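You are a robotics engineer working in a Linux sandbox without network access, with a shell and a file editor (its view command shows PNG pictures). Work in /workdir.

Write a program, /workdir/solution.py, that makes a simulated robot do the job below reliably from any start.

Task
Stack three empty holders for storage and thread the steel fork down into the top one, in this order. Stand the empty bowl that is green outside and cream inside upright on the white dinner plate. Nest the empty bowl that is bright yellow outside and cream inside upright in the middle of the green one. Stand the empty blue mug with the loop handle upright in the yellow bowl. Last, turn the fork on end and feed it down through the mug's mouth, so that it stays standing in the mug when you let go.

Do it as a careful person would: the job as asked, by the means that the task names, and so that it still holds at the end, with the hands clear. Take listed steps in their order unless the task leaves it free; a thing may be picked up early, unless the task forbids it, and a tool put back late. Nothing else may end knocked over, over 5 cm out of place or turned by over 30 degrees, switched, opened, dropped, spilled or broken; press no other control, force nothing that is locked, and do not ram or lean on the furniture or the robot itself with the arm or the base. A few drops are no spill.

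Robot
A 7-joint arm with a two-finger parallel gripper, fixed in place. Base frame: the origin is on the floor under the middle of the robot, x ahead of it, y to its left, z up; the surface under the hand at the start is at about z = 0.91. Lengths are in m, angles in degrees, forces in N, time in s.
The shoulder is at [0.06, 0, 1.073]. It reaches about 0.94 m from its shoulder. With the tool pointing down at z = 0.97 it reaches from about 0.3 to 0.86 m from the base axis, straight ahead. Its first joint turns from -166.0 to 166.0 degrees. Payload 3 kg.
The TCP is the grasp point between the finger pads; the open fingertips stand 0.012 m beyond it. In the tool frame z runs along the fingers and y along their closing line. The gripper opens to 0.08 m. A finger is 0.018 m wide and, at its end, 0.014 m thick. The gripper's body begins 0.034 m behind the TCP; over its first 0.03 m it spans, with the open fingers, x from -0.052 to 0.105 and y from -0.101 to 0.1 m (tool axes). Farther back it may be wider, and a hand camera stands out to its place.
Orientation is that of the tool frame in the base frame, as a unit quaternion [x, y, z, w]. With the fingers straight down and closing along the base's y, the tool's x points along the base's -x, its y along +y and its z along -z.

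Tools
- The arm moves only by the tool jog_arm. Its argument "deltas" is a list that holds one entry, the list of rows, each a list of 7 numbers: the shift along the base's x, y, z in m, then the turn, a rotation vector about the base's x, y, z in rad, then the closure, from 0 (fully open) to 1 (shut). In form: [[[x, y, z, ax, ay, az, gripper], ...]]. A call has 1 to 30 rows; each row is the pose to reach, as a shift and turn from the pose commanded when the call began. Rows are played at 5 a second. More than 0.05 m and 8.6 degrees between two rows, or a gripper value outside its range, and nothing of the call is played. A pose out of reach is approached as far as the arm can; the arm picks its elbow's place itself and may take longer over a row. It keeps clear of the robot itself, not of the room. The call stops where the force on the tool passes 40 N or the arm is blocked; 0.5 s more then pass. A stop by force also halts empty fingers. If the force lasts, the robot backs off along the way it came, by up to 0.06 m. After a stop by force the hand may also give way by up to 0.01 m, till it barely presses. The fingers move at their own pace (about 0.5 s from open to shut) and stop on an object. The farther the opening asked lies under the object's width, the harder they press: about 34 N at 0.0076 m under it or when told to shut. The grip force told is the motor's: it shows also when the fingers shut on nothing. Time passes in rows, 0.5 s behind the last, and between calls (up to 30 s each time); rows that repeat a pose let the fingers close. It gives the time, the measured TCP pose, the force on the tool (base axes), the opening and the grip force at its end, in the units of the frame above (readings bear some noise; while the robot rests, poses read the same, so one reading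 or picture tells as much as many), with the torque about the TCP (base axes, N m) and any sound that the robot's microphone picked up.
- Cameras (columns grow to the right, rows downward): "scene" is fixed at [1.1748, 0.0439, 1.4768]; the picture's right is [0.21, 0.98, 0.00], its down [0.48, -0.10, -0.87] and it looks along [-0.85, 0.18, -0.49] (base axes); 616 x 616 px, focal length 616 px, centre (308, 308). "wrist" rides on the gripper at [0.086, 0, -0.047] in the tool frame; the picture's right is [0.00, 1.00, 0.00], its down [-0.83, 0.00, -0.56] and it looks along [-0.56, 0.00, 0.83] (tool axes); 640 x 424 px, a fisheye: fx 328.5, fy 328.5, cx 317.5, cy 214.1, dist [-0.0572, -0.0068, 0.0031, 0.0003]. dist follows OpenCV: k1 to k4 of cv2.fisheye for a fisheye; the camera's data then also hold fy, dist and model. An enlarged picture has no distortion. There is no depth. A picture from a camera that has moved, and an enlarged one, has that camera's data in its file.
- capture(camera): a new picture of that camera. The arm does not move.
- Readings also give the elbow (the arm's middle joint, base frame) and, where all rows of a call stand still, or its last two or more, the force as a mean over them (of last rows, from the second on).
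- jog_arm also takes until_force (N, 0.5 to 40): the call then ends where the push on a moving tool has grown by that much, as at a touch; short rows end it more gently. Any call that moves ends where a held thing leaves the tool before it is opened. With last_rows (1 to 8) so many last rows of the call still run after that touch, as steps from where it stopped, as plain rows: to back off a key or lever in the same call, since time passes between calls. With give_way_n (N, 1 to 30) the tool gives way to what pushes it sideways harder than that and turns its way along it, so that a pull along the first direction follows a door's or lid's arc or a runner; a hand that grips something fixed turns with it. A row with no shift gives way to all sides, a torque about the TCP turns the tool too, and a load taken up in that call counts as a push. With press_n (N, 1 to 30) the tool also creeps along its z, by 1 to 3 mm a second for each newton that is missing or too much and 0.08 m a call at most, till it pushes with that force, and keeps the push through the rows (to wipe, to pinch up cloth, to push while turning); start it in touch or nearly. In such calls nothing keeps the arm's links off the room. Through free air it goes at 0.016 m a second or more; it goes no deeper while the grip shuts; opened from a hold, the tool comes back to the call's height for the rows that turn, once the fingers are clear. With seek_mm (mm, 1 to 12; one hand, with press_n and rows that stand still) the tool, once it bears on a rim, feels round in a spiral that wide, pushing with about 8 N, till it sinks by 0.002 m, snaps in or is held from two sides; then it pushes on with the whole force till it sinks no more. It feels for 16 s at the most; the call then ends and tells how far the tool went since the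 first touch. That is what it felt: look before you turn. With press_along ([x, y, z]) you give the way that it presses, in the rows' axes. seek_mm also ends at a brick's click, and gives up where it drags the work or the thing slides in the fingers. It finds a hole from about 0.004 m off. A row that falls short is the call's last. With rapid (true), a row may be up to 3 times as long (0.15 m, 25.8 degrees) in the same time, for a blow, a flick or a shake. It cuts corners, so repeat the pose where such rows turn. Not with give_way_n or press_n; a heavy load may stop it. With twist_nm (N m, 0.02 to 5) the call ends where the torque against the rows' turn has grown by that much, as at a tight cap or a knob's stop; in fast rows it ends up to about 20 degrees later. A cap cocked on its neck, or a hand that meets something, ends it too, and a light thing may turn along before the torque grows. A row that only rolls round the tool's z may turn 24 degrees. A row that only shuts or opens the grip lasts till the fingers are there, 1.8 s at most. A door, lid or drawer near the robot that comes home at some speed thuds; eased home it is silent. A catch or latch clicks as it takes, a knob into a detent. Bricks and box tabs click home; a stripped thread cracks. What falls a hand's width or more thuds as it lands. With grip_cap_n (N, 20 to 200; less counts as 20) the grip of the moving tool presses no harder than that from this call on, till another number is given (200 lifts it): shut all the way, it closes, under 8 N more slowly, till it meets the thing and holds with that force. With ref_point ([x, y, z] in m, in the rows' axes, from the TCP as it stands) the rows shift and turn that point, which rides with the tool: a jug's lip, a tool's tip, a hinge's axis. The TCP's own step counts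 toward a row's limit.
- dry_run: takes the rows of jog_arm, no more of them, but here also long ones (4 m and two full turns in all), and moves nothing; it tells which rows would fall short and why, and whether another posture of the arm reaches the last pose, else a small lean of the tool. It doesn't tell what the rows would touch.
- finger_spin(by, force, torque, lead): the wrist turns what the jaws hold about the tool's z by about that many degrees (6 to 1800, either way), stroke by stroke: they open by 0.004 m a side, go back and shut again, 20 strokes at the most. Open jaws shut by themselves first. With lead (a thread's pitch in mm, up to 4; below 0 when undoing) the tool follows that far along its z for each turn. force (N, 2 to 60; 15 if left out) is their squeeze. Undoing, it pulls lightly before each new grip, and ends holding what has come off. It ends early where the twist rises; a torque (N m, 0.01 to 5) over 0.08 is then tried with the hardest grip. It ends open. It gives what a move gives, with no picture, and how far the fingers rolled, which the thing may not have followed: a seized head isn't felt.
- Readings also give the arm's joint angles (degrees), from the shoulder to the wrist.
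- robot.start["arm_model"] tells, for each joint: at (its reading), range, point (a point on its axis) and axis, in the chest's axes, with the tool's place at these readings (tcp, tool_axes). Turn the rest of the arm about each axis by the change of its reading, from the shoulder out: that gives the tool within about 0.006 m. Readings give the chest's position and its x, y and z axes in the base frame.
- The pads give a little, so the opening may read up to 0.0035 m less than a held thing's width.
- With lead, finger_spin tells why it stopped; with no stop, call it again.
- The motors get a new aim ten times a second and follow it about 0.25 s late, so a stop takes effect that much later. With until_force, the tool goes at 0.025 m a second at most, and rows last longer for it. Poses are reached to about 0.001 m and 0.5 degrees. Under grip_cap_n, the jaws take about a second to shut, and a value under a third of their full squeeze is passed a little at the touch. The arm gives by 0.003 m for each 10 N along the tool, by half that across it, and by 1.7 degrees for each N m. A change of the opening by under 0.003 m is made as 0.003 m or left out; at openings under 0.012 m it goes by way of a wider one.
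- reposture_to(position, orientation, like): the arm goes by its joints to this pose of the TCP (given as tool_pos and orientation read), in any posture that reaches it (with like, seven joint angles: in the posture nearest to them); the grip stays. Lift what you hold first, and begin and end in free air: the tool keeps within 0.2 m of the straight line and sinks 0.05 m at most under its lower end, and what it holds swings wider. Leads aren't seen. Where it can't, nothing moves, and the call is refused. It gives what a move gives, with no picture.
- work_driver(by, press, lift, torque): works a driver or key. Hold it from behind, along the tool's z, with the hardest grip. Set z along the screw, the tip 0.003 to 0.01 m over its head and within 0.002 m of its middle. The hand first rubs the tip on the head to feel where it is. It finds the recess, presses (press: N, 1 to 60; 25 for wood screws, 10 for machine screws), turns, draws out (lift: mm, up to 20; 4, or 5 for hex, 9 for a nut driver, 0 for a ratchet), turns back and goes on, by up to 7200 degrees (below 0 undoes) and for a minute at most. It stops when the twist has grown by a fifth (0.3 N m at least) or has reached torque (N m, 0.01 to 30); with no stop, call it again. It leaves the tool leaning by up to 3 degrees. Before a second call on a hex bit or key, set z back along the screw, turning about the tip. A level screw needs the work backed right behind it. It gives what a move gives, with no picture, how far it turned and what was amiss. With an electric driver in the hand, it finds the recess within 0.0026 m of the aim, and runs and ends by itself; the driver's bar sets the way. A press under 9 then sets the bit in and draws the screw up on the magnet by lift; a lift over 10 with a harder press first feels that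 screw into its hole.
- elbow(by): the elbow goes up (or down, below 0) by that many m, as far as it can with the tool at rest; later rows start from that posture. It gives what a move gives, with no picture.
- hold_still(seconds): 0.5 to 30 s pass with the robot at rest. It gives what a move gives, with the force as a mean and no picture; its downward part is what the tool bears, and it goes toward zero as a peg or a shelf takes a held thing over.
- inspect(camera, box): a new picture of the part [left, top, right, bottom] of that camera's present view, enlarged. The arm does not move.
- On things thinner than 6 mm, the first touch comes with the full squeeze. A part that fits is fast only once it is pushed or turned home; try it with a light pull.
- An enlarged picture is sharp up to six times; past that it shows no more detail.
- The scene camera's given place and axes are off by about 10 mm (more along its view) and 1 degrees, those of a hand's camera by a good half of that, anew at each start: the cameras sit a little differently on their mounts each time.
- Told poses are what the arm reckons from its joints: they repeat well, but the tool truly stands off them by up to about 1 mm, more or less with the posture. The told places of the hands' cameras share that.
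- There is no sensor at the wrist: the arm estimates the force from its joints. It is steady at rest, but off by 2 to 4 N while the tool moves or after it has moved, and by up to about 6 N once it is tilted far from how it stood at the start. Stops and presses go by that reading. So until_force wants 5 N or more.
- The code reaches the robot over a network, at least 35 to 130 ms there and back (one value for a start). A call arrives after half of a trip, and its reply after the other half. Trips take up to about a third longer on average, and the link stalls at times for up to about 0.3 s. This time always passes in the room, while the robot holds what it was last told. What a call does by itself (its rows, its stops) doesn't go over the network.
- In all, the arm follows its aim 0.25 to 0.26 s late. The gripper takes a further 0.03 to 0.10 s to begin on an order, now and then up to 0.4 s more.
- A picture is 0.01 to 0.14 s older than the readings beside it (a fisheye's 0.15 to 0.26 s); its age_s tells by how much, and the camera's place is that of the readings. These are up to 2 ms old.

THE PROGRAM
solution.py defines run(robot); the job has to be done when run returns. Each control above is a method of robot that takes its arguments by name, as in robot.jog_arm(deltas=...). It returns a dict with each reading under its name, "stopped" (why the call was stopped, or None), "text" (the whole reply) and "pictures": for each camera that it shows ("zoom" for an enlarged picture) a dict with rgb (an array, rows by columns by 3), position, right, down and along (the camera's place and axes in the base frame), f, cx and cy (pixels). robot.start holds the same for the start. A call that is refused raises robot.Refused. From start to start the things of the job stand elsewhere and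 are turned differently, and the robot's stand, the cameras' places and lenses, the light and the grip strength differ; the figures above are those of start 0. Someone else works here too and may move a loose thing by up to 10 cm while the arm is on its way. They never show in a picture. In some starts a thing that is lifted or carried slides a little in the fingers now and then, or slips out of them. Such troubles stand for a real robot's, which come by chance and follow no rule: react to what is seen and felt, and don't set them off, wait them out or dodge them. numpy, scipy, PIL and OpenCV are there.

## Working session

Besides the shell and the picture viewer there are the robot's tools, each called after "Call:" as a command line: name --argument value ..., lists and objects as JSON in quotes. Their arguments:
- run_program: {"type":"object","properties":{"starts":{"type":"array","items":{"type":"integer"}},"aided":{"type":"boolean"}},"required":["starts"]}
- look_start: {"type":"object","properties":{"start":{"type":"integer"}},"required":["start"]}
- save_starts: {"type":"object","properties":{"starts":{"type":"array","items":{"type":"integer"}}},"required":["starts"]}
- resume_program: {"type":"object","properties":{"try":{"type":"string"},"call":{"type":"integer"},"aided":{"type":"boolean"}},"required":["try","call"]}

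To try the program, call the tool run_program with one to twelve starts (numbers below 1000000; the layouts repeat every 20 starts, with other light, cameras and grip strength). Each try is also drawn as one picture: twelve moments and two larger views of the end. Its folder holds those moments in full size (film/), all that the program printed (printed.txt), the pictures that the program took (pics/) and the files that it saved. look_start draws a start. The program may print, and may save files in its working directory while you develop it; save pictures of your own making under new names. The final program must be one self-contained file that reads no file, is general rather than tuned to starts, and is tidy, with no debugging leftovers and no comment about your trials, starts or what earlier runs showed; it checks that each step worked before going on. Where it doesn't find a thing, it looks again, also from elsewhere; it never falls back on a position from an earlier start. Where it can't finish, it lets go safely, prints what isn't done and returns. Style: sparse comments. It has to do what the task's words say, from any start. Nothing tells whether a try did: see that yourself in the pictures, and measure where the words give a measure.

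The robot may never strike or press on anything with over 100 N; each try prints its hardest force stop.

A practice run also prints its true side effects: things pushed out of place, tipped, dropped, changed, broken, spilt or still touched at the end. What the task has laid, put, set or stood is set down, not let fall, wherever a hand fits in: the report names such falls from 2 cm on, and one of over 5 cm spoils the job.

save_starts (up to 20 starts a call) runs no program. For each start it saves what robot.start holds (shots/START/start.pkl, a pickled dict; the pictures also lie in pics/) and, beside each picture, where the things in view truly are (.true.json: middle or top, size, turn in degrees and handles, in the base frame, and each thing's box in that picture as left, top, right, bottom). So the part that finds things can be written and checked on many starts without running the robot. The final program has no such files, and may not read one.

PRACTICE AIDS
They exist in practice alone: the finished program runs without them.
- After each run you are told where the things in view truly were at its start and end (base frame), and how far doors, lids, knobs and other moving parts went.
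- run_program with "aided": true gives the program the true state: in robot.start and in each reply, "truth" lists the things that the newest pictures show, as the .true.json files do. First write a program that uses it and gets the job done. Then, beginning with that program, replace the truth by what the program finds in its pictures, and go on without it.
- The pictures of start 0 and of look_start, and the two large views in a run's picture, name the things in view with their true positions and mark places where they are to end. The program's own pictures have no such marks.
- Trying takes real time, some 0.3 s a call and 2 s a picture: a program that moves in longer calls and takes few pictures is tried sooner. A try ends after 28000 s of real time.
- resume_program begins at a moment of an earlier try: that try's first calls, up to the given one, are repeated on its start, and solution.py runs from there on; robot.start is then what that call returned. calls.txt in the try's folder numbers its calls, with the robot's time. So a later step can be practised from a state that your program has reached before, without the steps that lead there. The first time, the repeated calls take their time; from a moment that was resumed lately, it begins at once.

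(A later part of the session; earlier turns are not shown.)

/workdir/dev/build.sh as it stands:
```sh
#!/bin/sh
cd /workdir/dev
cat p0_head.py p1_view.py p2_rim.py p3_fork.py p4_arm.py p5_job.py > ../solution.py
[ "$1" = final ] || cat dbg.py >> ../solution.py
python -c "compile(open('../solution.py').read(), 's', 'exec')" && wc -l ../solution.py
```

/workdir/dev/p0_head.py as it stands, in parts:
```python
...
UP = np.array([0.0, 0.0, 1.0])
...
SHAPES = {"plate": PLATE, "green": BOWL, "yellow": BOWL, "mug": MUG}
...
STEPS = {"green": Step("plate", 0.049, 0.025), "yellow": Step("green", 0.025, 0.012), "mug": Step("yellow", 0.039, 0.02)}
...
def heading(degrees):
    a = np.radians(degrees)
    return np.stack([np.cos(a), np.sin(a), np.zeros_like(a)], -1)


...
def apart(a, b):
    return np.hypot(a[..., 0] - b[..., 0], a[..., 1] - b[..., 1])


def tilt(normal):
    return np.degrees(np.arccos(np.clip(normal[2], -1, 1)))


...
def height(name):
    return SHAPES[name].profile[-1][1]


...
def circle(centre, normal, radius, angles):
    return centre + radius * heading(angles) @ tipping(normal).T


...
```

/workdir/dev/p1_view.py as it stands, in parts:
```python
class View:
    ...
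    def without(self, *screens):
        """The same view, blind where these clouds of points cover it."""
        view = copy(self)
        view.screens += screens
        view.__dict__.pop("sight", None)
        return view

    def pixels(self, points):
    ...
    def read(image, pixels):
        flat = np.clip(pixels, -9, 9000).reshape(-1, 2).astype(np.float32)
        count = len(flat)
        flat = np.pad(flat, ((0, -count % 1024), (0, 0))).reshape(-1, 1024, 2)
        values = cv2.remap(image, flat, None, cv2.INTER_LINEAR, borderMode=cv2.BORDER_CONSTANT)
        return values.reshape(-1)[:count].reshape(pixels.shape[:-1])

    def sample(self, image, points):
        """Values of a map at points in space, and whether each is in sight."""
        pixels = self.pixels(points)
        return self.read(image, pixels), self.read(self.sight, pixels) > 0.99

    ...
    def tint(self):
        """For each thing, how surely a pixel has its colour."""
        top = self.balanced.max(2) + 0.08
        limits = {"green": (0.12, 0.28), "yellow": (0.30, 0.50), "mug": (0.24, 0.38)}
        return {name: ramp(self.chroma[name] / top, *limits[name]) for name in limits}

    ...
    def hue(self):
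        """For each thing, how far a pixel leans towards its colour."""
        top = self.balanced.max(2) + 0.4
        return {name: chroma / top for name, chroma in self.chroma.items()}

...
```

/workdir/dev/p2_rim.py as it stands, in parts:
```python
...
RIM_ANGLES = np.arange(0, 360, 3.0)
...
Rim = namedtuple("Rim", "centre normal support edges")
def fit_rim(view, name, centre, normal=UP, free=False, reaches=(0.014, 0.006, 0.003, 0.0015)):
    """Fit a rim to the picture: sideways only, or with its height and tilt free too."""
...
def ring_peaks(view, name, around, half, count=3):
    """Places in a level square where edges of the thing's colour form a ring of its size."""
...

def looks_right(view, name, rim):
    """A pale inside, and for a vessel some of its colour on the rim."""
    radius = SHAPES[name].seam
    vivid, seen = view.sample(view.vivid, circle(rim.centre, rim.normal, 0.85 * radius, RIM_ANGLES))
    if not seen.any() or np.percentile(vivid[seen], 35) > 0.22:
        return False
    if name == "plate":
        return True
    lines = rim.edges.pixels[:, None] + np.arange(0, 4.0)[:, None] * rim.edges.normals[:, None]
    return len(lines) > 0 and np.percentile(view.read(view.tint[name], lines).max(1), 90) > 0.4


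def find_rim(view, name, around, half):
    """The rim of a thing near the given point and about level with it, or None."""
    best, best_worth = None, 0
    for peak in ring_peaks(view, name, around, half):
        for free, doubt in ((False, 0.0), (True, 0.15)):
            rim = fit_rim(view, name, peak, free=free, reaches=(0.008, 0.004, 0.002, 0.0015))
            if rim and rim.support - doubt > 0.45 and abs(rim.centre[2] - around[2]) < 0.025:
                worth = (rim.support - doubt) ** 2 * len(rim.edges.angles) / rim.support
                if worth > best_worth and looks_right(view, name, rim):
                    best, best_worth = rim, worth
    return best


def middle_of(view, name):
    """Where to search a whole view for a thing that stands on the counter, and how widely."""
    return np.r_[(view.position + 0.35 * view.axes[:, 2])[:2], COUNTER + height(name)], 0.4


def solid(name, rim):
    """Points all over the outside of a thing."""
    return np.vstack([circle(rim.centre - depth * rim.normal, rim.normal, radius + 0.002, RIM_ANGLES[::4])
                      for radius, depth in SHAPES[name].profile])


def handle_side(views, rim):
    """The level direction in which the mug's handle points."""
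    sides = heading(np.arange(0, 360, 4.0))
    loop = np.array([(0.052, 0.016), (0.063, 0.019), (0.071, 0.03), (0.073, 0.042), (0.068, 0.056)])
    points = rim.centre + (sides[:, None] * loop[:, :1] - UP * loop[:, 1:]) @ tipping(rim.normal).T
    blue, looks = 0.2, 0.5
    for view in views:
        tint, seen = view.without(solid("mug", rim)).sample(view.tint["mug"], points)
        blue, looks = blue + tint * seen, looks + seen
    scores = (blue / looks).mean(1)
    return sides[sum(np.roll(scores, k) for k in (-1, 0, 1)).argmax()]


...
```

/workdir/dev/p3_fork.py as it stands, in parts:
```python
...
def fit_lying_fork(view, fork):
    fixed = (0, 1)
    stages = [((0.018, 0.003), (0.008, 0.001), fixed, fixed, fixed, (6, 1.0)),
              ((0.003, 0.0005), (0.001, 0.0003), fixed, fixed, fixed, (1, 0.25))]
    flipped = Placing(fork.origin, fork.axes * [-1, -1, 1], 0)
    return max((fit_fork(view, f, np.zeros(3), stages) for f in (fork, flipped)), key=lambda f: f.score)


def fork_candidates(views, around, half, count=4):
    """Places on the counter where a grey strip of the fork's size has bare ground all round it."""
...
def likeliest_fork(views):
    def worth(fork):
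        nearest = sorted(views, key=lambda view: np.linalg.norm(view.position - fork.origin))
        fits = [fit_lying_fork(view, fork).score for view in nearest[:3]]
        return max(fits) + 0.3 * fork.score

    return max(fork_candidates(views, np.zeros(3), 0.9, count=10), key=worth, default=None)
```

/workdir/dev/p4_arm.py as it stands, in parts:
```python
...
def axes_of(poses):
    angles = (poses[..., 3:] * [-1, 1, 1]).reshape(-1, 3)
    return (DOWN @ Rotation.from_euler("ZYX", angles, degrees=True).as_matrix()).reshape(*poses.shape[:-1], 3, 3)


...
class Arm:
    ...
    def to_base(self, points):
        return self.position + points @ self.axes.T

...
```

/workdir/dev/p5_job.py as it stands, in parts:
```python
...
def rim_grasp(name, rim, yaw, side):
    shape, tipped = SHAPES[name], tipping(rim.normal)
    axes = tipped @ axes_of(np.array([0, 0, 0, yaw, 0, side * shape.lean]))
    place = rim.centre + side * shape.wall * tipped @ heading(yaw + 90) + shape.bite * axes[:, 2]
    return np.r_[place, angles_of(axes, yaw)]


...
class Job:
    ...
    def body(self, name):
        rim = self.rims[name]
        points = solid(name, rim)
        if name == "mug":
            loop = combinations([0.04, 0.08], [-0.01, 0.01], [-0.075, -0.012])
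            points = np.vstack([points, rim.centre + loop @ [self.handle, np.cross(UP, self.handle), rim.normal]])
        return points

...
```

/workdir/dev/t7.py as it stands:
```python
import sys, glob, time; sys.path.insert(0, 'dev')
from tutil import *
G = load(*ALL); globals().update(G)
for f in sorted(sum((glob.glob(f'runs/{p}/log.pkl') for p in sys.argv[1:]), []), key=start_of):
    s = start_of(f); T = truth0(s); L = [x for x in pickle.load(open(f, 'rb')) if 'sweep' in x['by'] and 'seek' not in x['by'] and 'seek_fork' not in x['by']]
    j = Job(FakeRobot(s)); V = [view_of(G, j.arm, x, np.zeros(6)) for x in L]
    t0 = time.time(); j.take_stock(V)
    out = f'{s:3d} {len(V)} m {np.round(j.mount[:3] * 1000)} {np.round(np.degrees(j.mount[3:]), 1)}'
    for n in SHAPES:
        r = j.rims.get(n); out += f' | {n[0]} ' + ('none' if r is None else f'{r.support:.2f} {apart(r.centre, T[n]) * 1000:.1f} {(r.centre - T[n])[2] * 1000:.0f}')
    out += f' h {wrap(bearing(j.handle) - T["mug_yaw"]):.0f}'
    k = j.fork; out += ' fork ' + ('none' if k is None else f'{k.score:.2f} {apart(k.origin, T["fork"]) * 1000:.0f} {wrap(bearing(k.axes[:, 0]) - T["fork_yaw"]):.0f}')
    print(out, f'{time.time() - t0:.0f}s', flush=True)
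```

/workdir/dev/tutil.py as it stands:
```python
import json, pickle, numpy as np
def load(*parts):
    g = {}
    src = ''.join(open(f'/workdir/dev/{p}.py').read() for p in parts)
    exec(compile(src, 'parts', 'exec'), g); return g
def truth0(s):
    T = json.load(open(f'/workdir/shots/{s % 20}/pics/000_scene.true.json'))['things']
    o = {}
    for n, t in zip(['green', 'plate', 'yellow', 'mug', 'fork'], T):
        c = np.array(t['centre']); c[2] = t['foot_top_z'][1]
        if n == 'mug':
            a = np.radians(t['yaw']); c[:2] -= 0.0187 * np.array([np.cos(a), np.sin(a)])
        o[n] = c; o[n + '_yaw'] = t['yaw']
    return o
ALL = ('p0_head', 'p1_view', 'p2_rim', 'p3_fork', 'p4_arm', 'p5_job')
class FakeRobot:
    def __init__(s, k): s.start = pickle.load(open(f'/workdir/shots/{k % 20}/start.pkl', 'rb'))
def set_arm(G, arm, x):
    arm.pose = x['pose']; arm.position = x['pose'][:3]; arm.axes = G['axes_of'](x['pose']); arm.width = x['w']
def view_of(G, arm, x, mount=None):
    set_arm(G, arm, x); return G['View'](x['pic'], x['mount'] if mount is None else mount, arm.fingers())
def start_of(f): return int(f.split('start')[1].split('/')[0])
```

```bash
cd /workdir && python - <<'E'
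s = open('dev/p2_rim.py').read()
a = s.index('def looks_right'); b = s.index('def middle_of')
s = s[:a] + '''def looks_right(view, name, rim):
    """A pale inside, and for a vessel its own colour along the rim."""
    inside = np.vstack([circle(rim.centre, rim.normal, k * SHAPES[name].seam, RIM_ANGLES) for k in (0.85, 0.6, 0.3)])
    vivid, seen = view.sample(view.vivid, inside)
    if not seen.any() or np.percentile(vivid[seen], 70) > 0.18:
        return False
    if name == "plate":
        return rim.support > 0.6
    lines = rim.edges.pixels[:, None] + np.array([-4.0, 0, 1, 2, 3])[:, None] * rim.edges.normals[:, None]
    hues = {other: view.read(hue, lines) for other, hue in view.hue.items()}
    gains = {other: np.percentile(h[:, 1:].max(1) - np.maximum(h[:, 0], 0), 75) for other, h in hues.items()}
    return gains.pop(name) - max(0, *gains.values()) > {"green": 0.045, "yellow": 0.11, "mug": 0.13}[name]


def find_rim(view, name, around, half):
    """The rim of a thing near the given point and about level with it, or None."""
    fits = [fit_rim(view, name, peak, free=True, reaches=(0.008, 0.004, 0.002, 0.0015))
            for peak in ring_peaks(view, name, around, half)]
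    fits = [rim for rim in fits if rim and rim.support > 0.5 and len(rim.edges.angles) >= 30
            and abs(rim.centre[2] - around[2]) < 0.025 and tilt(rim.normal) < 25 and looks_right(view, name, rim)]
    if not fits:
        return None
    rim = max(fits, key=lambda rim: rim.support * len(rim.edges.angles))
    ray = rim.centre - view.position
    distance = np.linalg.norm(ray)
    if abs(rim.centre[2] - around[2]) < 0.004 + 0.02 * distance and tilt(rim.normal) < 2 + 8 * distance:
        level = fit_rim(view, name, view.position + ray * (around[2] - view.position[2]) / ray[2], reaches=(0.005, 0.003))
        return rim._replace(centre=level.centre, normal=UP) if level else rim
    return rim


''' + s[b:]
open('dev/p2_rim.py', 'w').write(s)
E
cat > dev/t11.py <<'E'
import sys, glob, time, os; sys.path.insert(0, 'dev')
from tutil import *
G = load(*ALL); globals().update(G)
M = pickle.load(open('dev/mounts2.pkl', 'rb'))
for f in sorted(glob.glob('runs/01[23]_*/log.pkl'), key=start_of):
    s = start_of(f); T = truth0(s); j = Job(FakeRobot(s)); V = [view_of(G, j.arm, x, M[s]) for x in pickle.load(open(f, 'rb'))[:8 if s == 2 else 6]]
    j.rims = {n: Rim(T[n], UP, 1, None) for n in SHAPES}; j.handle = heading(T['mug_yaw'])
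    V = [v.without(*(j.body(n) for n in j.rims)) for v in V]
    t0 = time.time(); C = fork_candidates(V, np.zeros(3), 0.9, count=5); out = f'{s:2d} {time.time() - t0:.0f}s'
    for c in C:
        near = sorted(V, key=lambda v: np.linalg.norm(v.position - c.origin))
        ok = apart(c.origin, T['fork']) < 0.03
        out += f' | {"*" if ok else " "}{c.score:.2f} ' + '/'.join(f'{fit_lying_fork(v, c).score * 100:.0f}' for v in near[:3]) + ('' if ok else f' {np.round(c.origin[:2], 2)}')
    print(out, flush=True)
E
python dev/t11.py
```

```text
 0 5s | *0.81 64/58/82 |  0.72 0/55/0 [-0.42  0.53] |  0.70 0/67/0 [-0.57  0.49] |  0.66 31/0/2 [ 0.25 -0.25] |  0.61 44/0/5 [ 0.29 -0.2 ]
 1 5s | *0.77 75/64/67 |  0.67 46/55/13 [0.63 0.03] |  0.62 0/44/0 [-0.61  0.52] |  0.59 5/44/0 [-0.42  0.56] |  0.56 22/41/0 [-0.37  0.58]
 2 6s | *0.76 71/77/68 |  0.68 0/60/0 [-0.64  0.54] |  0.56 36/40/32 [-0.51  0.57] |  0.50 44/57/47 [0.52 0.08] |  0.49 24/29/24 [0.48 0.44]
 3 5s | *0.85 74/72/80 |  0.65 32/0/1 [ 0.06 -0.33] |  0.64 4/41/0 [0.11 0.69] |  0.62 33/0/0 [-0.04 -0.33] |  0.61 0/59/0 [-0.04  0.78]
 4 4s | *0.77 67/66/73 |  0.64 0/56/0 [-0.6   0.52] |  0.61 38/0/15 [ 0.3  -0.19] |  0.60 24/23/54 [0.62 0.21] |  0.59 0/43/0 [-0.52  0.54]
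 5 5s | *0.85 68/69/75 |  0.66 35/0/0 [ 0.26 -0.16] |  0.58 0/57/0 [-0.62  0.54] |  0.57 0/12/53 [-0.22  0.46] |  0.55 6/42/0 [-0.54  0.56]
 6 5s | *0.89 65/69/73 |  0.63 31/0/3 [ 0.29 -0.2 ] |  0.63 31/0/0 [ 0.2  -0.29] |  0.61 0/42/0 [-0.52  0.55] |  0.59 8/41/0 [-0.46  0.57]
 7 4s | *0.75 65/68/59 |  0.72 0/54/0 [-0.32  0.52] |  0.63 19/56/8 [-0.2   0.59] |  0.63 0/70/0 [-0.38  0.5 ] |  0.61 9/55/3 [-0.24  0.56]
 8 4s | *0.75 71/71/73 |  0.68 38/42/0 [-0.35  0.79] |  0.67 59/23/67 [0.36 0.16] |  0.62 48/51/41 [-0.14  0.66] |  0.61 59/46/47 [-0.04  0.57]
 9 4s | *0.80 68/62/72 |  0.74 9/56/0 [-0.4   0.56] |  0.66 0/62/0 [-0.56  0.52] |  0.64 0/10/66 [-0.15  0.23] |  0.64 0/66/0 [-0.46  0.55]
10 4s |  0.69 0/50/0 [-0.34  0.56] |  0.67 0/59/0 [-0.53  0.51] | *0.67 61/67/63 |  0.66 0/0/0 [-0.16  0.2 ] |  0.62 20/56/3 [-0.26  0.6 ]
11 5s | *0.68 64/73/67 |  0.68 2/53/0 [-0.39  0.56] |  0.66 0/58/0 [-0.58  0.52] |  0.62 44/51/33 [-0.26  0.78] |  0.59 36/3/42 [0.37 0.2 ]
12 5s | *0.74 67/72/68 |  0.68 13/52/48 [0.   0.52] |  0.62 0/37/0 [-0.44  0.81] |  0.61 2/45/0 [-0.33  0.78] |  0.61 45/46/46 [0.06 0.46]
```

```bash
cd /workdir && python - <<'E'
s = open('dev/p3_fork.py').read()
s = s.replace("""        fits = [fit_lying_fork(view, fork).score for view in nearest[:3]]
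        return max(fits) + 0.3 * fork.score
""", """        return np.mean([fit_lying_fork(view, fork).score for view in nearest[:3]]) + 0.3 * fork.score
""")
open('dev/p3_fork.py', 'w').write(s)
E
python dev/t7.py '013_start4' '013_start10' '013_start2' '013_start7'; dev/build.sh
```

```text
  2 8 m [10. -1.  4.] [ 0.1  0.2 -0. ] | p 1.00 1.7 0 | g 1.00 3.2 0 | y 0.77 1.9 0 | m 1.00 2.1 0 h 3 fork 0.78 9 0 24s
  4 6 m [ 2.  3. 10.] [ 0.3 -0.1 -0.4] | p 1.00 0.7 0 | g 0.99 0.9 0 | y 0.68 1.2 0 | m 1.00 1.9 0 h 1 fork 0.77 4 -1 26s
  7 6 m [-8. -5. -2.] [ 1.1  0.4 -0.4] | p 1.00 1.9 0 | g 0.97 1.2 0 | y 0.53 0.8 0 | m 1.00 1.4 0 h 0 fork 0.75 10 0 27s
 10 6 m [-0. -5. -6.] [-0.2 -0.3  0.5] | p 1.00 0.9 0 | g 0.91 0.7 0 | y 0.72 1.8 0 | m 1.00 0.8 0 h -4 fork 0.68 4 -1 25s
1155 ../solution.py
```

Call:
run_program --starts '[0]' --aided true

```text
start 0: the program ran to its end; ended at 361 s after 169 calls; force stops 0; side effects: none; picture: runs/014_start0/film.png
truly, at the start (base frame, m): cereal bowl middle [0.386, 0.482, 0.944], turned 161.0 degrees; dinner plate middle [0.528, 0.252, 0.922], turned -45.0 degrees; cereal bowl middle [0.686, 0.12, 0.944], turned -45.0 degrees; mug middle [0.203, 0.384, 0.957], turned 134.0 degrees; fork middle [0.191, 0.536, 0.921], turned -137.0 degrees
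truly, at the end (base frame, m): cereal bowl middle [0.551, 0.267, 0.95], turned 150.0 degrees; dinner plate middle [0.528, 0.252, 0.922], turned -45.0 degrees; cereal bowl middle [0.551, 0.27, 0.975], turned 22.0 degrees; mug middle [0.552, 0.283, 1.001], turned 86.0 degrees; fork middle [0.547, 0.289, 1.042], turned -81.0 degrees; ramekin middle [0.817, 0.216, 0.939], turned -45.0 degrees
 0.0203 yaw 135  yellow sup 1.00 n 120 tilt 0/0 e [-1. -1.  0.] |
113  238.1 seek  w 0.0203 yaw 105  mug sup 1.00 n 120 tilt 0/0 e [-1. -0.  1.] h 2 |
119  248.7 pick  w 0.0059 yaw 90  mug sup 1.00 n 96 tilt 0/0 e [-2. -1.  1.] h 2 |
122  256.6 aim 0.0011891814859512364 w 0.0059 yaw 76  mug sup 0.97 n 60 tilt 3/1 e [ 1. -3.  4.] h 3 | yellow sup 0.99 n 72 tilt 0/0 e [-2. -0.  0.] |
125  261.4 aim 0.0009473089348041824 w 0.0059 yaw 76  mug sup 0.97 n 61 tilt 0/2 e [ 3. -2.  3.] h 3 | yellow sup 0.99 n 68 tilt 0/0 e [-1. -1.  0.] |
      ! call 127 stop stopped in row 10: the force on the tool changed by as much  at [0.5843, 0.2717, 1.0406] F [-0.5, -1.1, -1.8] w 0.0059
130  269.4 place  w 0.0199 yaw 76  mug sup 0.97 n 61 tilt 0/2 e [  4.  -4. -22.] h 2 |
      ~ mug moved [ 0.005 -0.001 -0.026] tilt 5
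132  271.4 seek  w 0.0199 yaw 75  mug sup 1.00 n 120 tilt 7/5 e [ 3. -2.  0.] h 1 |
134  276.1 seek_fork  w 0.0199 yaw 28  fork sc 0.70 e [-5. -4. -0.] yaw -1 tilt 0/0 |
134  276.1 plan_fork (array([ 1.   , 25.   ,  0.   , -0.064]), np.float64(1.6479492409127467)) w 0.0199 yaw 28 
134  276.1 plan_fork (array([1., 0., 0., 0.]), np.float64(0.5692225430797914)) w 0.0199 yaw 28 
      ! call 139 stop stopped in row 7: the force on the tool changed by as much a at [0.1913, 0.538, 0.9224] F [0.7, -1.0, 1.2] w 0.0318
142  295.9 pick_fork  w 0.0063 yaw -27  fork sc 0.73 hold [ 0. -0. 13.] ang -0.1 e [-2. -1. 70.] yaw -0 tilt 0/0 |
      ! call 145 stop stopped in row 8: the force on the tool changed by as much a at [0.1916, 0.5381, 0.9233] F [-0.8, 0.1, 0.2] w 0.0063
148  314.5 fetch_fork  w 0.0203 yaw 50  fork sc 0.00 e [ 4.  0. -0.] yaw 77 tilt 0/0 |
150  317.0 seek_fork  w 0.0203 yaw 43  fork sc 0.73 e [ 0. -2. -0.] yaw 0 tilt 0/0 |
150  317.0 plan_fork (array([ 1.   , 25.   ,  0.   , -0.064]), np.float64(0.36565495260939684)) w 0.0203 yaw 43 
      ! call 155 stop stopped in row 7: the force on the tool changed by as much a at [0.1612, 0.5898, 0.9253] F [-1.3, 0.4, 1.3] w 0.0322
158  334.2 pick_fork  w 0.0095 yaw 45  fork sc 0.65 hold [52.  0. 42.] ang 25.0 e [ 4. -6. 70.] yaw 0 tilt 0/0 |
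159  334.2 check_fork  w 0.0095 yaw 45  fork sc 0.79 hold [49.  1. 37.] ang 22.5 e [ 0. -0.  4.] yaw 1 tilt 3/0 |
162  344.3 check_fork  w 0.0095 yaw 71  fork sc 0.69 hold [50.  1. 39.] ang 24.5 e [ 2. -2.  2.] yaw 1 tilt 72/73 |
167  357.9 stand_fork  w 0.0196 yaw 76  fork sc 0.65 e [-354.  237. -237.] yaw 19 tilt 0/73 |
      ~ fork moved [-0.003 -0.006 -0.116] tilt 64
cpu 47
```

```bash
cd /workdir && head -c 5200 runs/014_start0/printed.txt | cut -c1-210
```

```text
 13   28.2 survey  w 0.0801 yaw 165  plate sup 1.00 n 120 tilt 0/0 e [-0.  0.  1.] | green sup 0.99 n 119 tilt 0/0 e [-1. -0.  0.] | yellow sup 0.72 n 87 tilt 0/0 e [-1.  0.  0.] | mug sup 1.00 n 120 tilt 0/0 e
 15   57.1 seek  w 0.0801 yaw 180  green sup 0.99 n 119 tilt 0/0 e [-0. -0.  0.] |
 21   71.0 pick  w 0.0042 yaw 107  green sup 0.96 n 96 tilt 0/0 e [-0. -1.  0.] |
 24   77.2 aim 0.00201846002730257 w 0.0042 yaw 124  green sup 0.65 n 51 tilt 5/1 e [-4. -9.  9.] | plate sup 1.00 n 58 tilt 0/0 e [-0. -2.  1.] |
 27   84.2 aim 2.689008269239789e-05 w 0.0042 yaw 123  green sup 0.66 n 49 tilt 3/5 e [-11. -13.  11.] | plate sup 0.67 n 32 tilt 0/0 e [-0. -2.  1.] |
      ! call 29 stop stopped in row 7: the force on the tool changed by as much a at [0.4939, 0.2077, 0.9798] F [-1.8, 0.0, -2.6] w 0.0042
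 32   91.7 aim 0.0001533343720454816 w 0.0042 yaw 123  green sup 0.73 n 58 tilt 8/4 e [-3. -6. 10.] | plate sup 0.97 n 68 tilt 0/0 e [-1. -1.  1.] |
 35   98.7 aim 0.002003056023382799 w 0.0042 yaw 123  green sup 0.68 n 56 tilt 7/6 e [ 1. -6.  1.] | plate sup 0.69 n 33 tilt 0/0 e [ 1. -2.  1.] |
      ! call 37 stop stopped in row 11: the force on the tool changed by as much  at [0.4878, 0.1941, 0.9818] F [-1.9, 0.2, -2.5] w 0.0042
 40  107.6 place  w 0.0199 yaw 125  green sup 0.68 n 56 tilt 0/6 e [  2.  -8. -20.] |
      ~ green moved [ 0.003 -0.007 -0.021] tilt 0
 42  109.7 seek  w 0.0199 yaw 120  green sup 1.00 n 120 tilt 0/0 e [-2. -1.  0.] |
 44  112.5 seek  w 0.0199 yaw 135  yellow sup 1.00 n 120 tilt 0/0 e [-1. -0.  0.] |
 50  125.2 pick  w 0.0038 yaw 90  yellow sup 0.91 n 91 tilt 0/0 e [-1. -0.  0.] |
 53  130.8 aim 0.0008068019182004684 w 0.0038 yaw 90  yellow sup 0.77 n 59 tilt 2/1 e [-7. -6.  8.] | green sup 1.00 n 71 tilt 0/0 e [-1. -1.  0.] |
 56  136.3 aim inf w 0.0038 yaw 90  yellow sup 0.70 n 54 tilt 9/3 e [-10.  -7.  21.] | green sup 1.00 n 71 tilt 0/0 e [-1. -1.  0.] |
 59  140.1 aim 0.0005877587005862783 w 0.0038 yaw 90  yellow sup 0.68 n 52 tilt 2/11 e [-6.  2. 23.] | green sup 0.96 n 64 tilt 0/0 e [-2. -1.  0.] |
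 62  146.1 aim inf w 0.0038 yaw 90  yellow sup 0.64 n 49 tilt 10/12 e [-9.  2.  9.] | green sup 0.96 n 64 tilt 0/2 e [-3. -2. -1.] |
 65  150.1 aim 0.0027286781698277196 w 0.0038 yaw 90  yellow sup 0.77 n 59 tilt 1/4 e [-8. -3.  9.] | green sup 1.00 n 71 tilt 0/0 e [-1. -1.  0.] |
 68  155.6 aim 0.0002413195921449402 w 0.0038 yaw 90  yellow sup 0.69 n 47 tilt 7/4 e [-26. -14.  25.] | green sup 0.77 n 37 tilt 0/0 e [-1. -1.  0.] |
      ! call 69 stop stopped in row 3: the force on the tool changed by as much a at [0.4941, 0.2354, 1.0055] F [-1.6, 0.7, -0.7] w 0.0038
 69  158.6 place raised Trouble("stopped in row 3: the force on the tool changed by as much as was asked; the commanded pose now lies on the row's line, as far along as the tool got")
Trying again: stopped in row 3: the force on the tool changed by as much as was asked; the commanded pose now lies on the row's line, as far along as the tool got
      ! call 72 stop stopped in row 13: the force on the tool changed by as much  at [0.6148, 0.1077, 0.9752] F [-1.9, -0.1, -2.4] w 0.0038
 75  175.5 put_back  w 0.0199 yaw 90 
      ~ green moved [0.018 0.012 0.   ] tilt 0
      ~ yellow moved [ 0.146 -0.131 -0.052] tilt 0
 77  178.1 seek  w 0.0199 yaw 75  yellow sup 0.75 n 53 tilt 16/0 e [-13.  -1.  50.] |
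 79  181.3 pick raised Trouble('the yellow bowl is no longer where it was')
Trying again: the yellow bowl is no longer where it was
 80  183.0 put_back  w 0.036 yaw 140 
 82  184.5 seek  w 0.036 yaw 135  yellow sup 1.00 n 120 tilt 2/0 e [-1. -1.  0.] |
 88  197.6 pick  w 0.0035 yaw 90  yellow sup 0.93 n 93 tilt 0/0 e [-1. -1.  0.] |
 91  203.4 aim 0.02248935343954699 w 0.0035 yaw 140  yellow sup 0.73 n 56 tilt 1/1 e [-1. -8.  5.] | green sup 1.00 n 70 tilt 0/0 e [ 0. -2.  0.] |
 93  205.3 aim 0.00045988844722328205 w 0.0035 yaw 139  yellow sup 0.69 n 53 tilt 0/2 e [-2. -9.  6.] | green sup 1.00 n 71 tilt 0/0 e [-0. -2.  0.] |
 96  211.1 aim 0.00010856332397198018 w 0.0035 yaw 140  yellow sup 0.69 n 53 tilt 6/2 e [-2. -8. 11.] | green sup 0.94 n 45 tilt 0/0 e [-0. -2.  0.] |
      ! call 98 stop stopped in row 8: the force on the tool changed by as much a at [0.5303, 0.202, 1.0079] F [-1.9, -0.1, -0.8] w 0.0035
101  218.3 aim 0.0014892523849631158 w 0.0035 yaw 140  yellow sup 0.62 n 49 tilt 3/3 e [-1. -2.  6.] | green sup 1.00 n 68 tilt 0/0 e [-1. -1.  0.] |
104  223.8 aim 0.0002755566044014854 w 0.0035 yaw 140  yellow sup 0.77 n 61 tilt 3/3 e [-2. -1.  2.] | green sup 0.79 n 38 tilt 0/0 e [-1. -2.  0.] |
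      ! call 106 stop stopped in row 11: the force on the tool changed by as much  at [0.5318, 0.1991, 1.006] F [-1.7, -0.7, -1.4] w 0.0035
109  232.2 place  w 0.0203 yaw 141  yellow sup 0.77 n 61 tilt 0/3 e [ -3.  -3. -22.] |
      ~ yellow moved [-0.002  0.    -0.024] tilt 0
111  234.1 seek  w 0.0203 yaw 135  yellow sup 1.00 n 120 tilt 0/0 e [-1. -1.  0.] |
113  238.1 seek  w 0.0203 yaw 105  mug sup 1.00 n 120 tilt 0/0 e [-1. -0.  1.] h 2 |
119  248.7 pick  w 0.0059 yaw 90  mug sup 1.00 n 96 tilt 0/0 e [-2. -1.  1.] h 2 |
122  256.6 aim 0.001189181485
```

View /workdir/runs/014_start0/film.png

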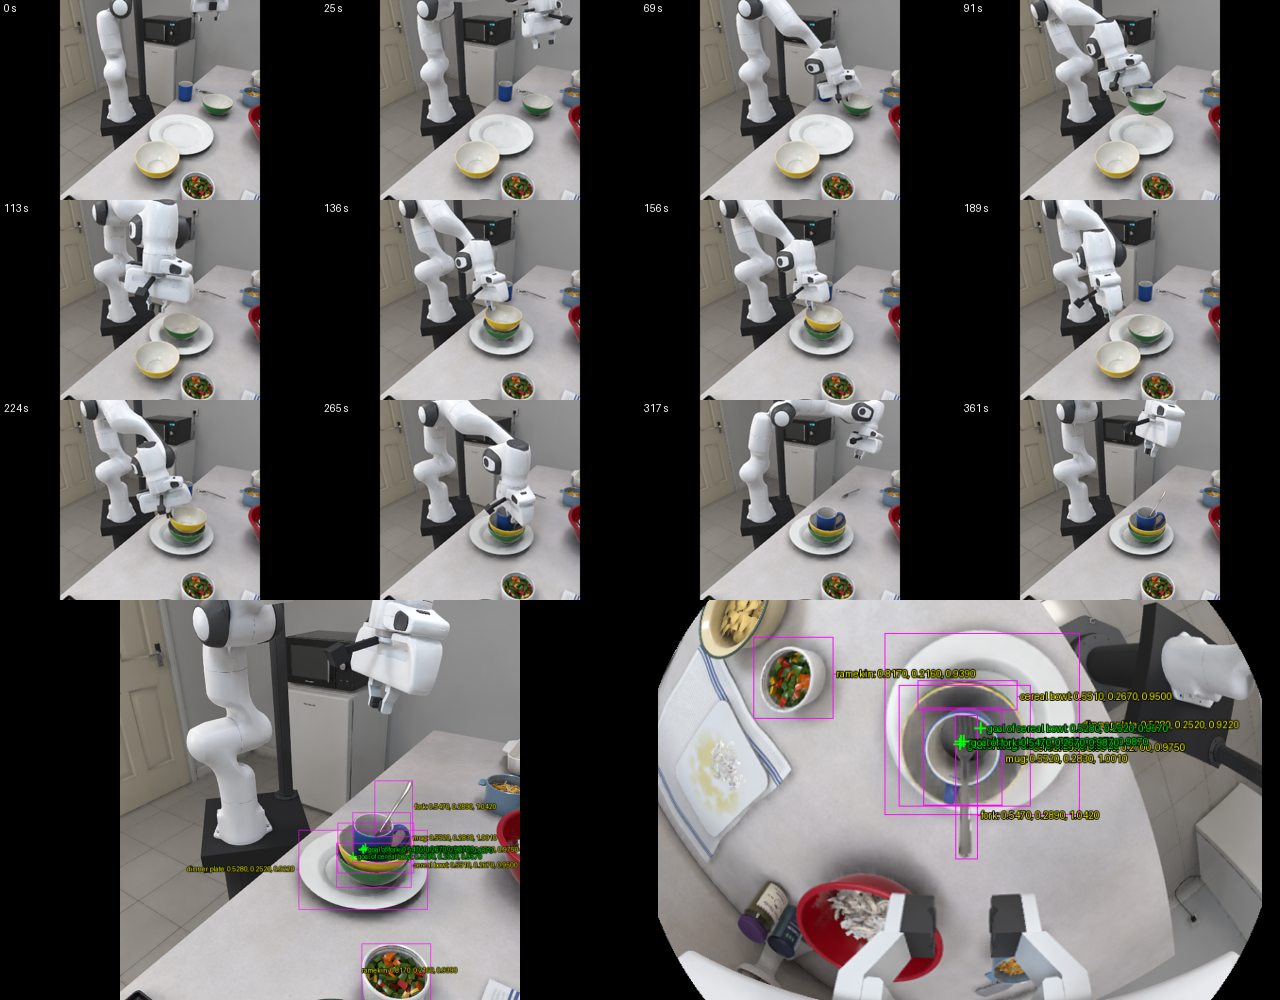

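```bash
cd /workdir && cat > dev/t12.py <<'E'
import sys, glob, time, os; sys.path.insert(0, 'dev')
from tutil import *
G = load(*ALL); globals().update(G)
f = sys.argv[1]; L = pickle.load(open(f + '/log.pkl', 'rb')); j = Job(FakeRobot(start_of(f + '/'))); ims = []
for x in L:
    if x['n'] not in [int(a) for a in sys.argv[2:]]: continue
    v = view_of(G, j.arm, x); n = x['held']; im = v.rgb.copy()
    first = [y for y in L if y['held'] == n and y['n'] <= x['n']]
    c, nn = x['hold']; c = j.arm.to_base(c); nn = j.arm.axes @ nn
    im[v.sight < 0.5] //= 2
    for p in v.pixels(circle(c, nn, SHAPES[n].seam, RIM_ANGLES)): cv2.circle(im, tuple(p.round().astype(int).tolist()), 1, (255, 0, 0), -1)
    r = fit_rim(v, n, c, nn, free=True)
    for p in r.edges.pixels: cv2.circle(im, tuple(p.round().astype(int).tolist()), 1, (0, 0, 255), -1)
    ims.append(im)
cv2.imwrite('/tmp/a.png', np.vstack([np.hstack(ims[k:k + 2]) for k in range(0, len(ims), 2)])[..., ::-1])
E
python dev/t12.py runs/014_start0 24 27 53 56 122 125
```

```text
(no output)
```

View /tmp/a.png

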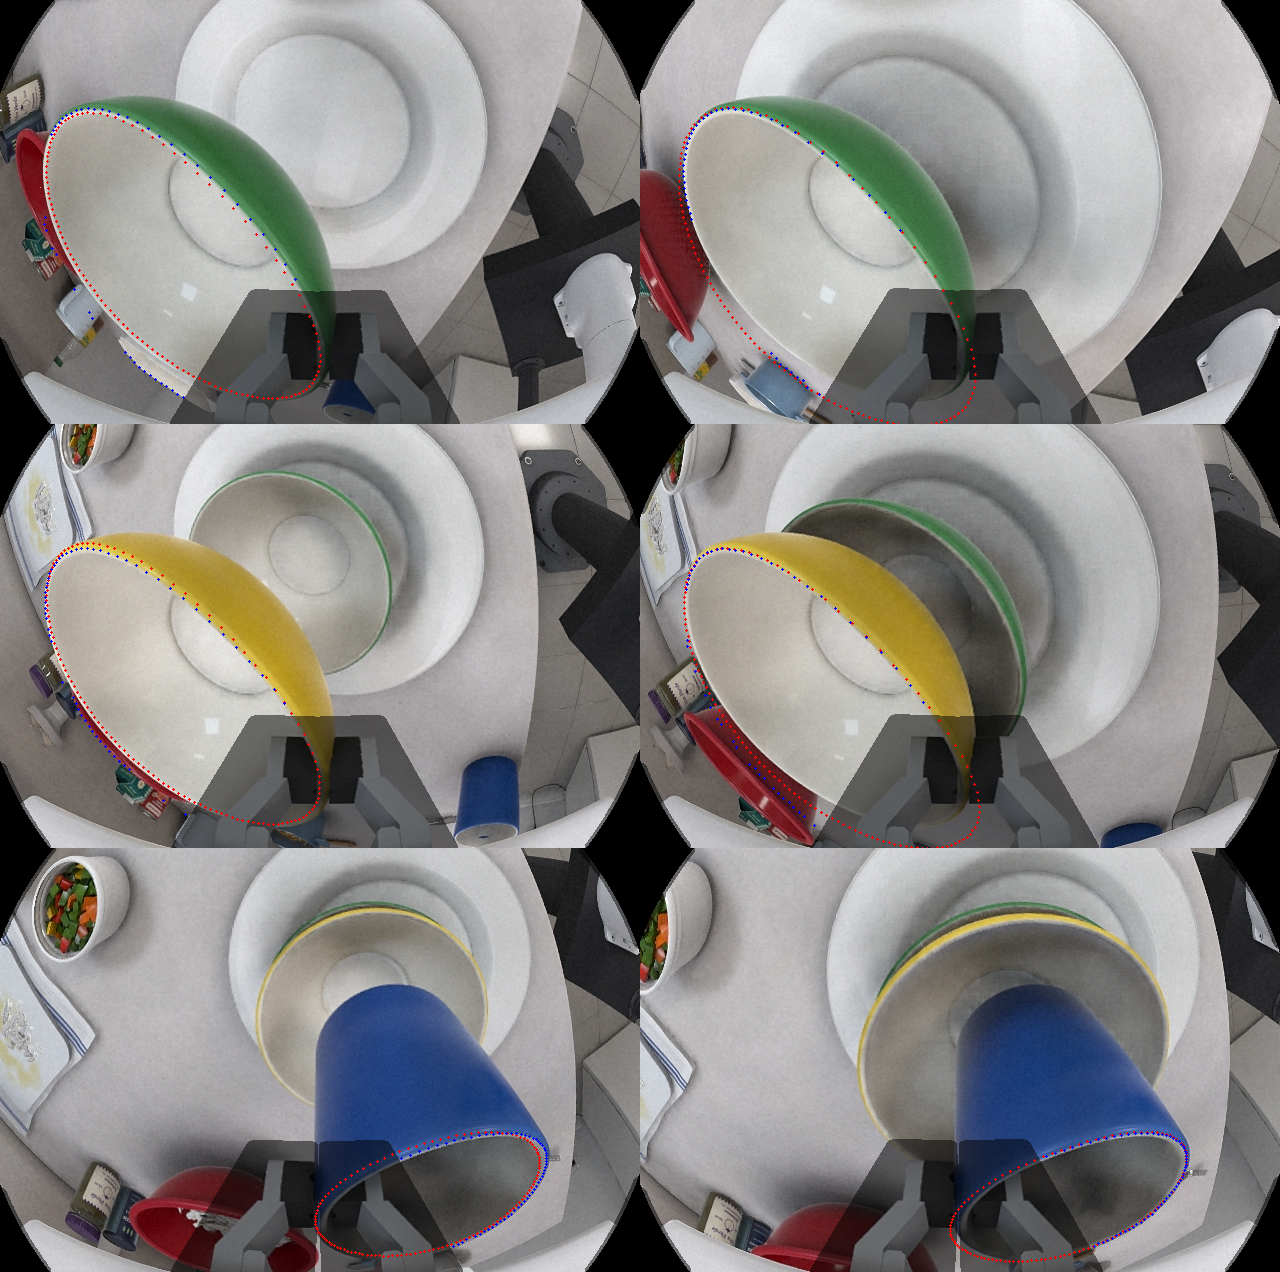

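```bash
cd /workdir && python - <<'E'
s = open('dev/p2_rim.py').read()
a = s.index('def solid('); b = s.index('def handle_side')
s = s[:a] + '''def solid(name, rim, margin=0.002):
    """Points all over the outside of a thing."""
    return np.vstack([circle(rim.centre - depth * rim.normal, rim.normal, radius + margin, RIM_ANGLES[::3])
                      for radius, depth in SHAPES[name].profile])


def wall_match(view, name, rim):
    """The share of a vessel's outer wall that has its colour, and the pixels that agree less those that don't."""
    wall = np.zeros(view.rgb.shape[:2], np.uint8)
    mouth = circle(rim.centre, rim.normal, SHAPES[name].seam, RIM_ANGLES[::3])
    for points, value in ((solid(name, rim, 0), 255), (mouth, 0)):
        corners = cv2.convexHull((16 * view.pixels(points).clip(-999, 1999)).astype(np.int32))
        cv2.fillConvexPoly(wall, corners, value, cv2.LINE_AA, 4)
    area = wall * view.sight / 255
    agree = float((area * view.tint[name]).sum(dtype=float))
    return agree / (area.sum() + 1), 2 * agree - area.sum(dtype=float)


''' + s[b:]
open('dev/p2_rim.py', 'w').write(s)
E
cat > dev/t13.py <<'E'
import sys, glob, time, os; sys.path.insert(0, 'dev')
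from tutil import *
from scipy.optimize import minimize
G = load(*ALL); globals().update(G)
def true_rim(n, t):
    c = np.array(t['centre'], float)
    if n == 'mug': c -= 0.0187 * heading(t['yaw'])
    c[2] += height(n) / 2; return c
ims = []
for f in sys.argv[1:]:
  L = pickle.load(open(f + '/log.pkl', 'rb')); j = Job(FakeRobot(start_of(f + '/')))
  for x in L:
    n = x['held']
    if n not in STEPS: continue
    v = view_of(G, j.arm, x); arm = j.arm; side = np.sign(-x['hold'][0][1])
    g = rim_grasp(n, Rim(np.zeros(3), UP, 0, 0), 0, side); A = axes_of(g); c0, n0 = -g[:3] @ A, UP @ A
    def placed(p):
        R = arm.axes @ Rotation.from_rotvec([p[0], p[1], 0], degrees=True).as_matrix()
        return Rim(arm.position + R @ (c0 + 0.001 * p[2] * UP), R @ n0, 0, 0)
    t0 = time.time()
    o = minimize(lambda p: -wall_match(v, n, placed(p))[1] + 4 * p @ p, np.zeros(3), method='Nelder-Mead', options=dict(initial_simplex=np.vstack([np.zeros(3), 4 * np.eye(3)]), xatol=0.2, fatol=5))
    r = placed(o.x); t = x['truth'][n]
    print(x['n'], n, np.round(o.x, 1), f'share {wall_match(v, n, r)[0]:.2f} gain {-o.fun - wall_match(v, n, placed(np.zeros(3)))[1]:.0f} of {-o.fun:.0f} tilt {tilt(r.normal):.1f}/{t["tilt"]} e', np.round((r.centre - true_rim(n, t)) * 1000), 'nominal', np.round((placed(np.zeros(3)).centre - true_rim(n, t)) * 1000), f'{tilt(placed(np.zeros(3)).normal):.1f}', o.nfev, round(time.time() - t0, 2))
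    if x['n'] in (24, 53, 122, 56):
        im = v.rgb.copy(); im[..., 0] = np.where(v.tint[n] > 0.5, 120, im[..., 0])
        cv2.polylines(im, [cv2.convexHull(v.pixels(solid(n, r, 0)).astype(np.int32)), v.pixels(circle(r.centre, r.normal, SHAPES[n].seam, RIM_ANGLES)).astype(np.int32)], True, (255, 0, 0)); ims.append(im)
if len(ims) == 4: cv2.imwrite('/tmp/a.png', np.vstack([np.hstack(ims[k:k + 2]) for k in range(0, len(ims), 2)])[..., ::-1])
E
python dev/t13.py runs/014_start0
```

```text
24 green [-0.3  0.6  4. ] share 0.90 gain 2654 of 9549 tilt 0.6/1 e [-2.  1. -5.] nominal [-3.  0. -1.] 0.3 52 0.13
27 green [-1.   0.5  3.2] share 0.91 gain 2563 of 9970 tilt 6.0/5 e [-3.  3. -6.] nominal [-4.  2. -2.] 5.3 42 0.11
32 green [-0.   0.4  4.4] share 0.90 gain 2890 of 9324 tilt 4.4/4 e [-3.  1. -5.] nominal [-4. -0. -1.] 4.1 49 0.12
35 green [-1.   0.6  3.8] share 0.89 gain 2964 of 9425 tilt 4.2/6 e [ 0. -2. -6.] nominal [-1. -3. -1.] 5.1 44 0.11
53 yellow [1.4 1.4 0.3] share 0.88 gain 579 of 10316 tilt 1.5/1 e [ 1. -2.  1.] nominal [ 1. -2. -1.] 0.5 39 0.11
56 yellow [-0.   2.4  0.3] share 0.88 gain 750 of 10846 tilt 4.5/3 e [-0. -2. -1.] nominal [-1. -1. -1.] 2.3 50 0.11
59 yellow [ 2.2  1.  -0.2] share 0.90 gain 849 of 10449 tilt 10.5/11 e [2. 4. 2.] nominal [ 2.  4. -1.] 10.6 41 0.1
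62 yellow [0.6 2.  0.5] share 0.86 gain 372 of 9908 tilt 13.8/12 e [ 1.  4. -2.] nominal [ 1.  4. -3.] 12.4 40 0.1
65 yellow [2.  1.  0.2] share 0.89 gain 622 of 10262 tilt 4.5/4 e [ 0. -1.  1.] nominal [ 0. -1. -1.] 3.1 52 0.12
68 yellow [0.1 2.4 0.5] share 0.87 gain 583 of 10495 tilt 6.4/4 e [-0. -0. -2.] nominal [-1.  0. -1.] 4.2 50 0.11
91 yellow [2.7 1.6 0.6] share 0.87 gain 902 of 9713 tilt 2.8/1 e [ 4. -1.  3.] nominal [ 3. -1.  0.] 0.3 57 0.11
93 yellow [2.8 1.8 0.4] share 0.86 gain 1130 of 9592 tilt 4.3/2 e [ 3. -2.  3.] nominal [ 2. -1.  0.] 1.1 57 0.12
96 yellow [ 0.7  2.2 -0.2] share 0.86 gain 935 of 10218 tilt 3.2/2 e [ 3. -2.  1.] nominal [ 2. -2. -0.] 1.2 35 0.1
101 yellow [ 2.5 -2.3  0.9] share 0.83 gain 802 of 6960 tilt 2.8/3 e [4. 0. 2.] nominal [ 5. -0. -1.] 5.6 50 0.11
104 yellow [ 1.3 -0.8  1.1] share 0.82 gain 360 of 7375 tilt 6.6/3 e [3. 0. 1.] nominal [ 3.  0. -0.] 7.4 39 0.1
122 mug [-0.9 -1.7 -0.7] share 0.87 gain 845 of 18892 tilt 2.5/1 e [-1.  1.  2.] nominal [-1.  1.  1.] 0.6 55 0.11
125 mug [-4.5 -7.1 -3.5] share 0.90 gain 2763 of 17319 tilt 11.1/2 e [ 4. -0.  7.] nominal [2. 1. 0.] 3.3 57 0.11
```

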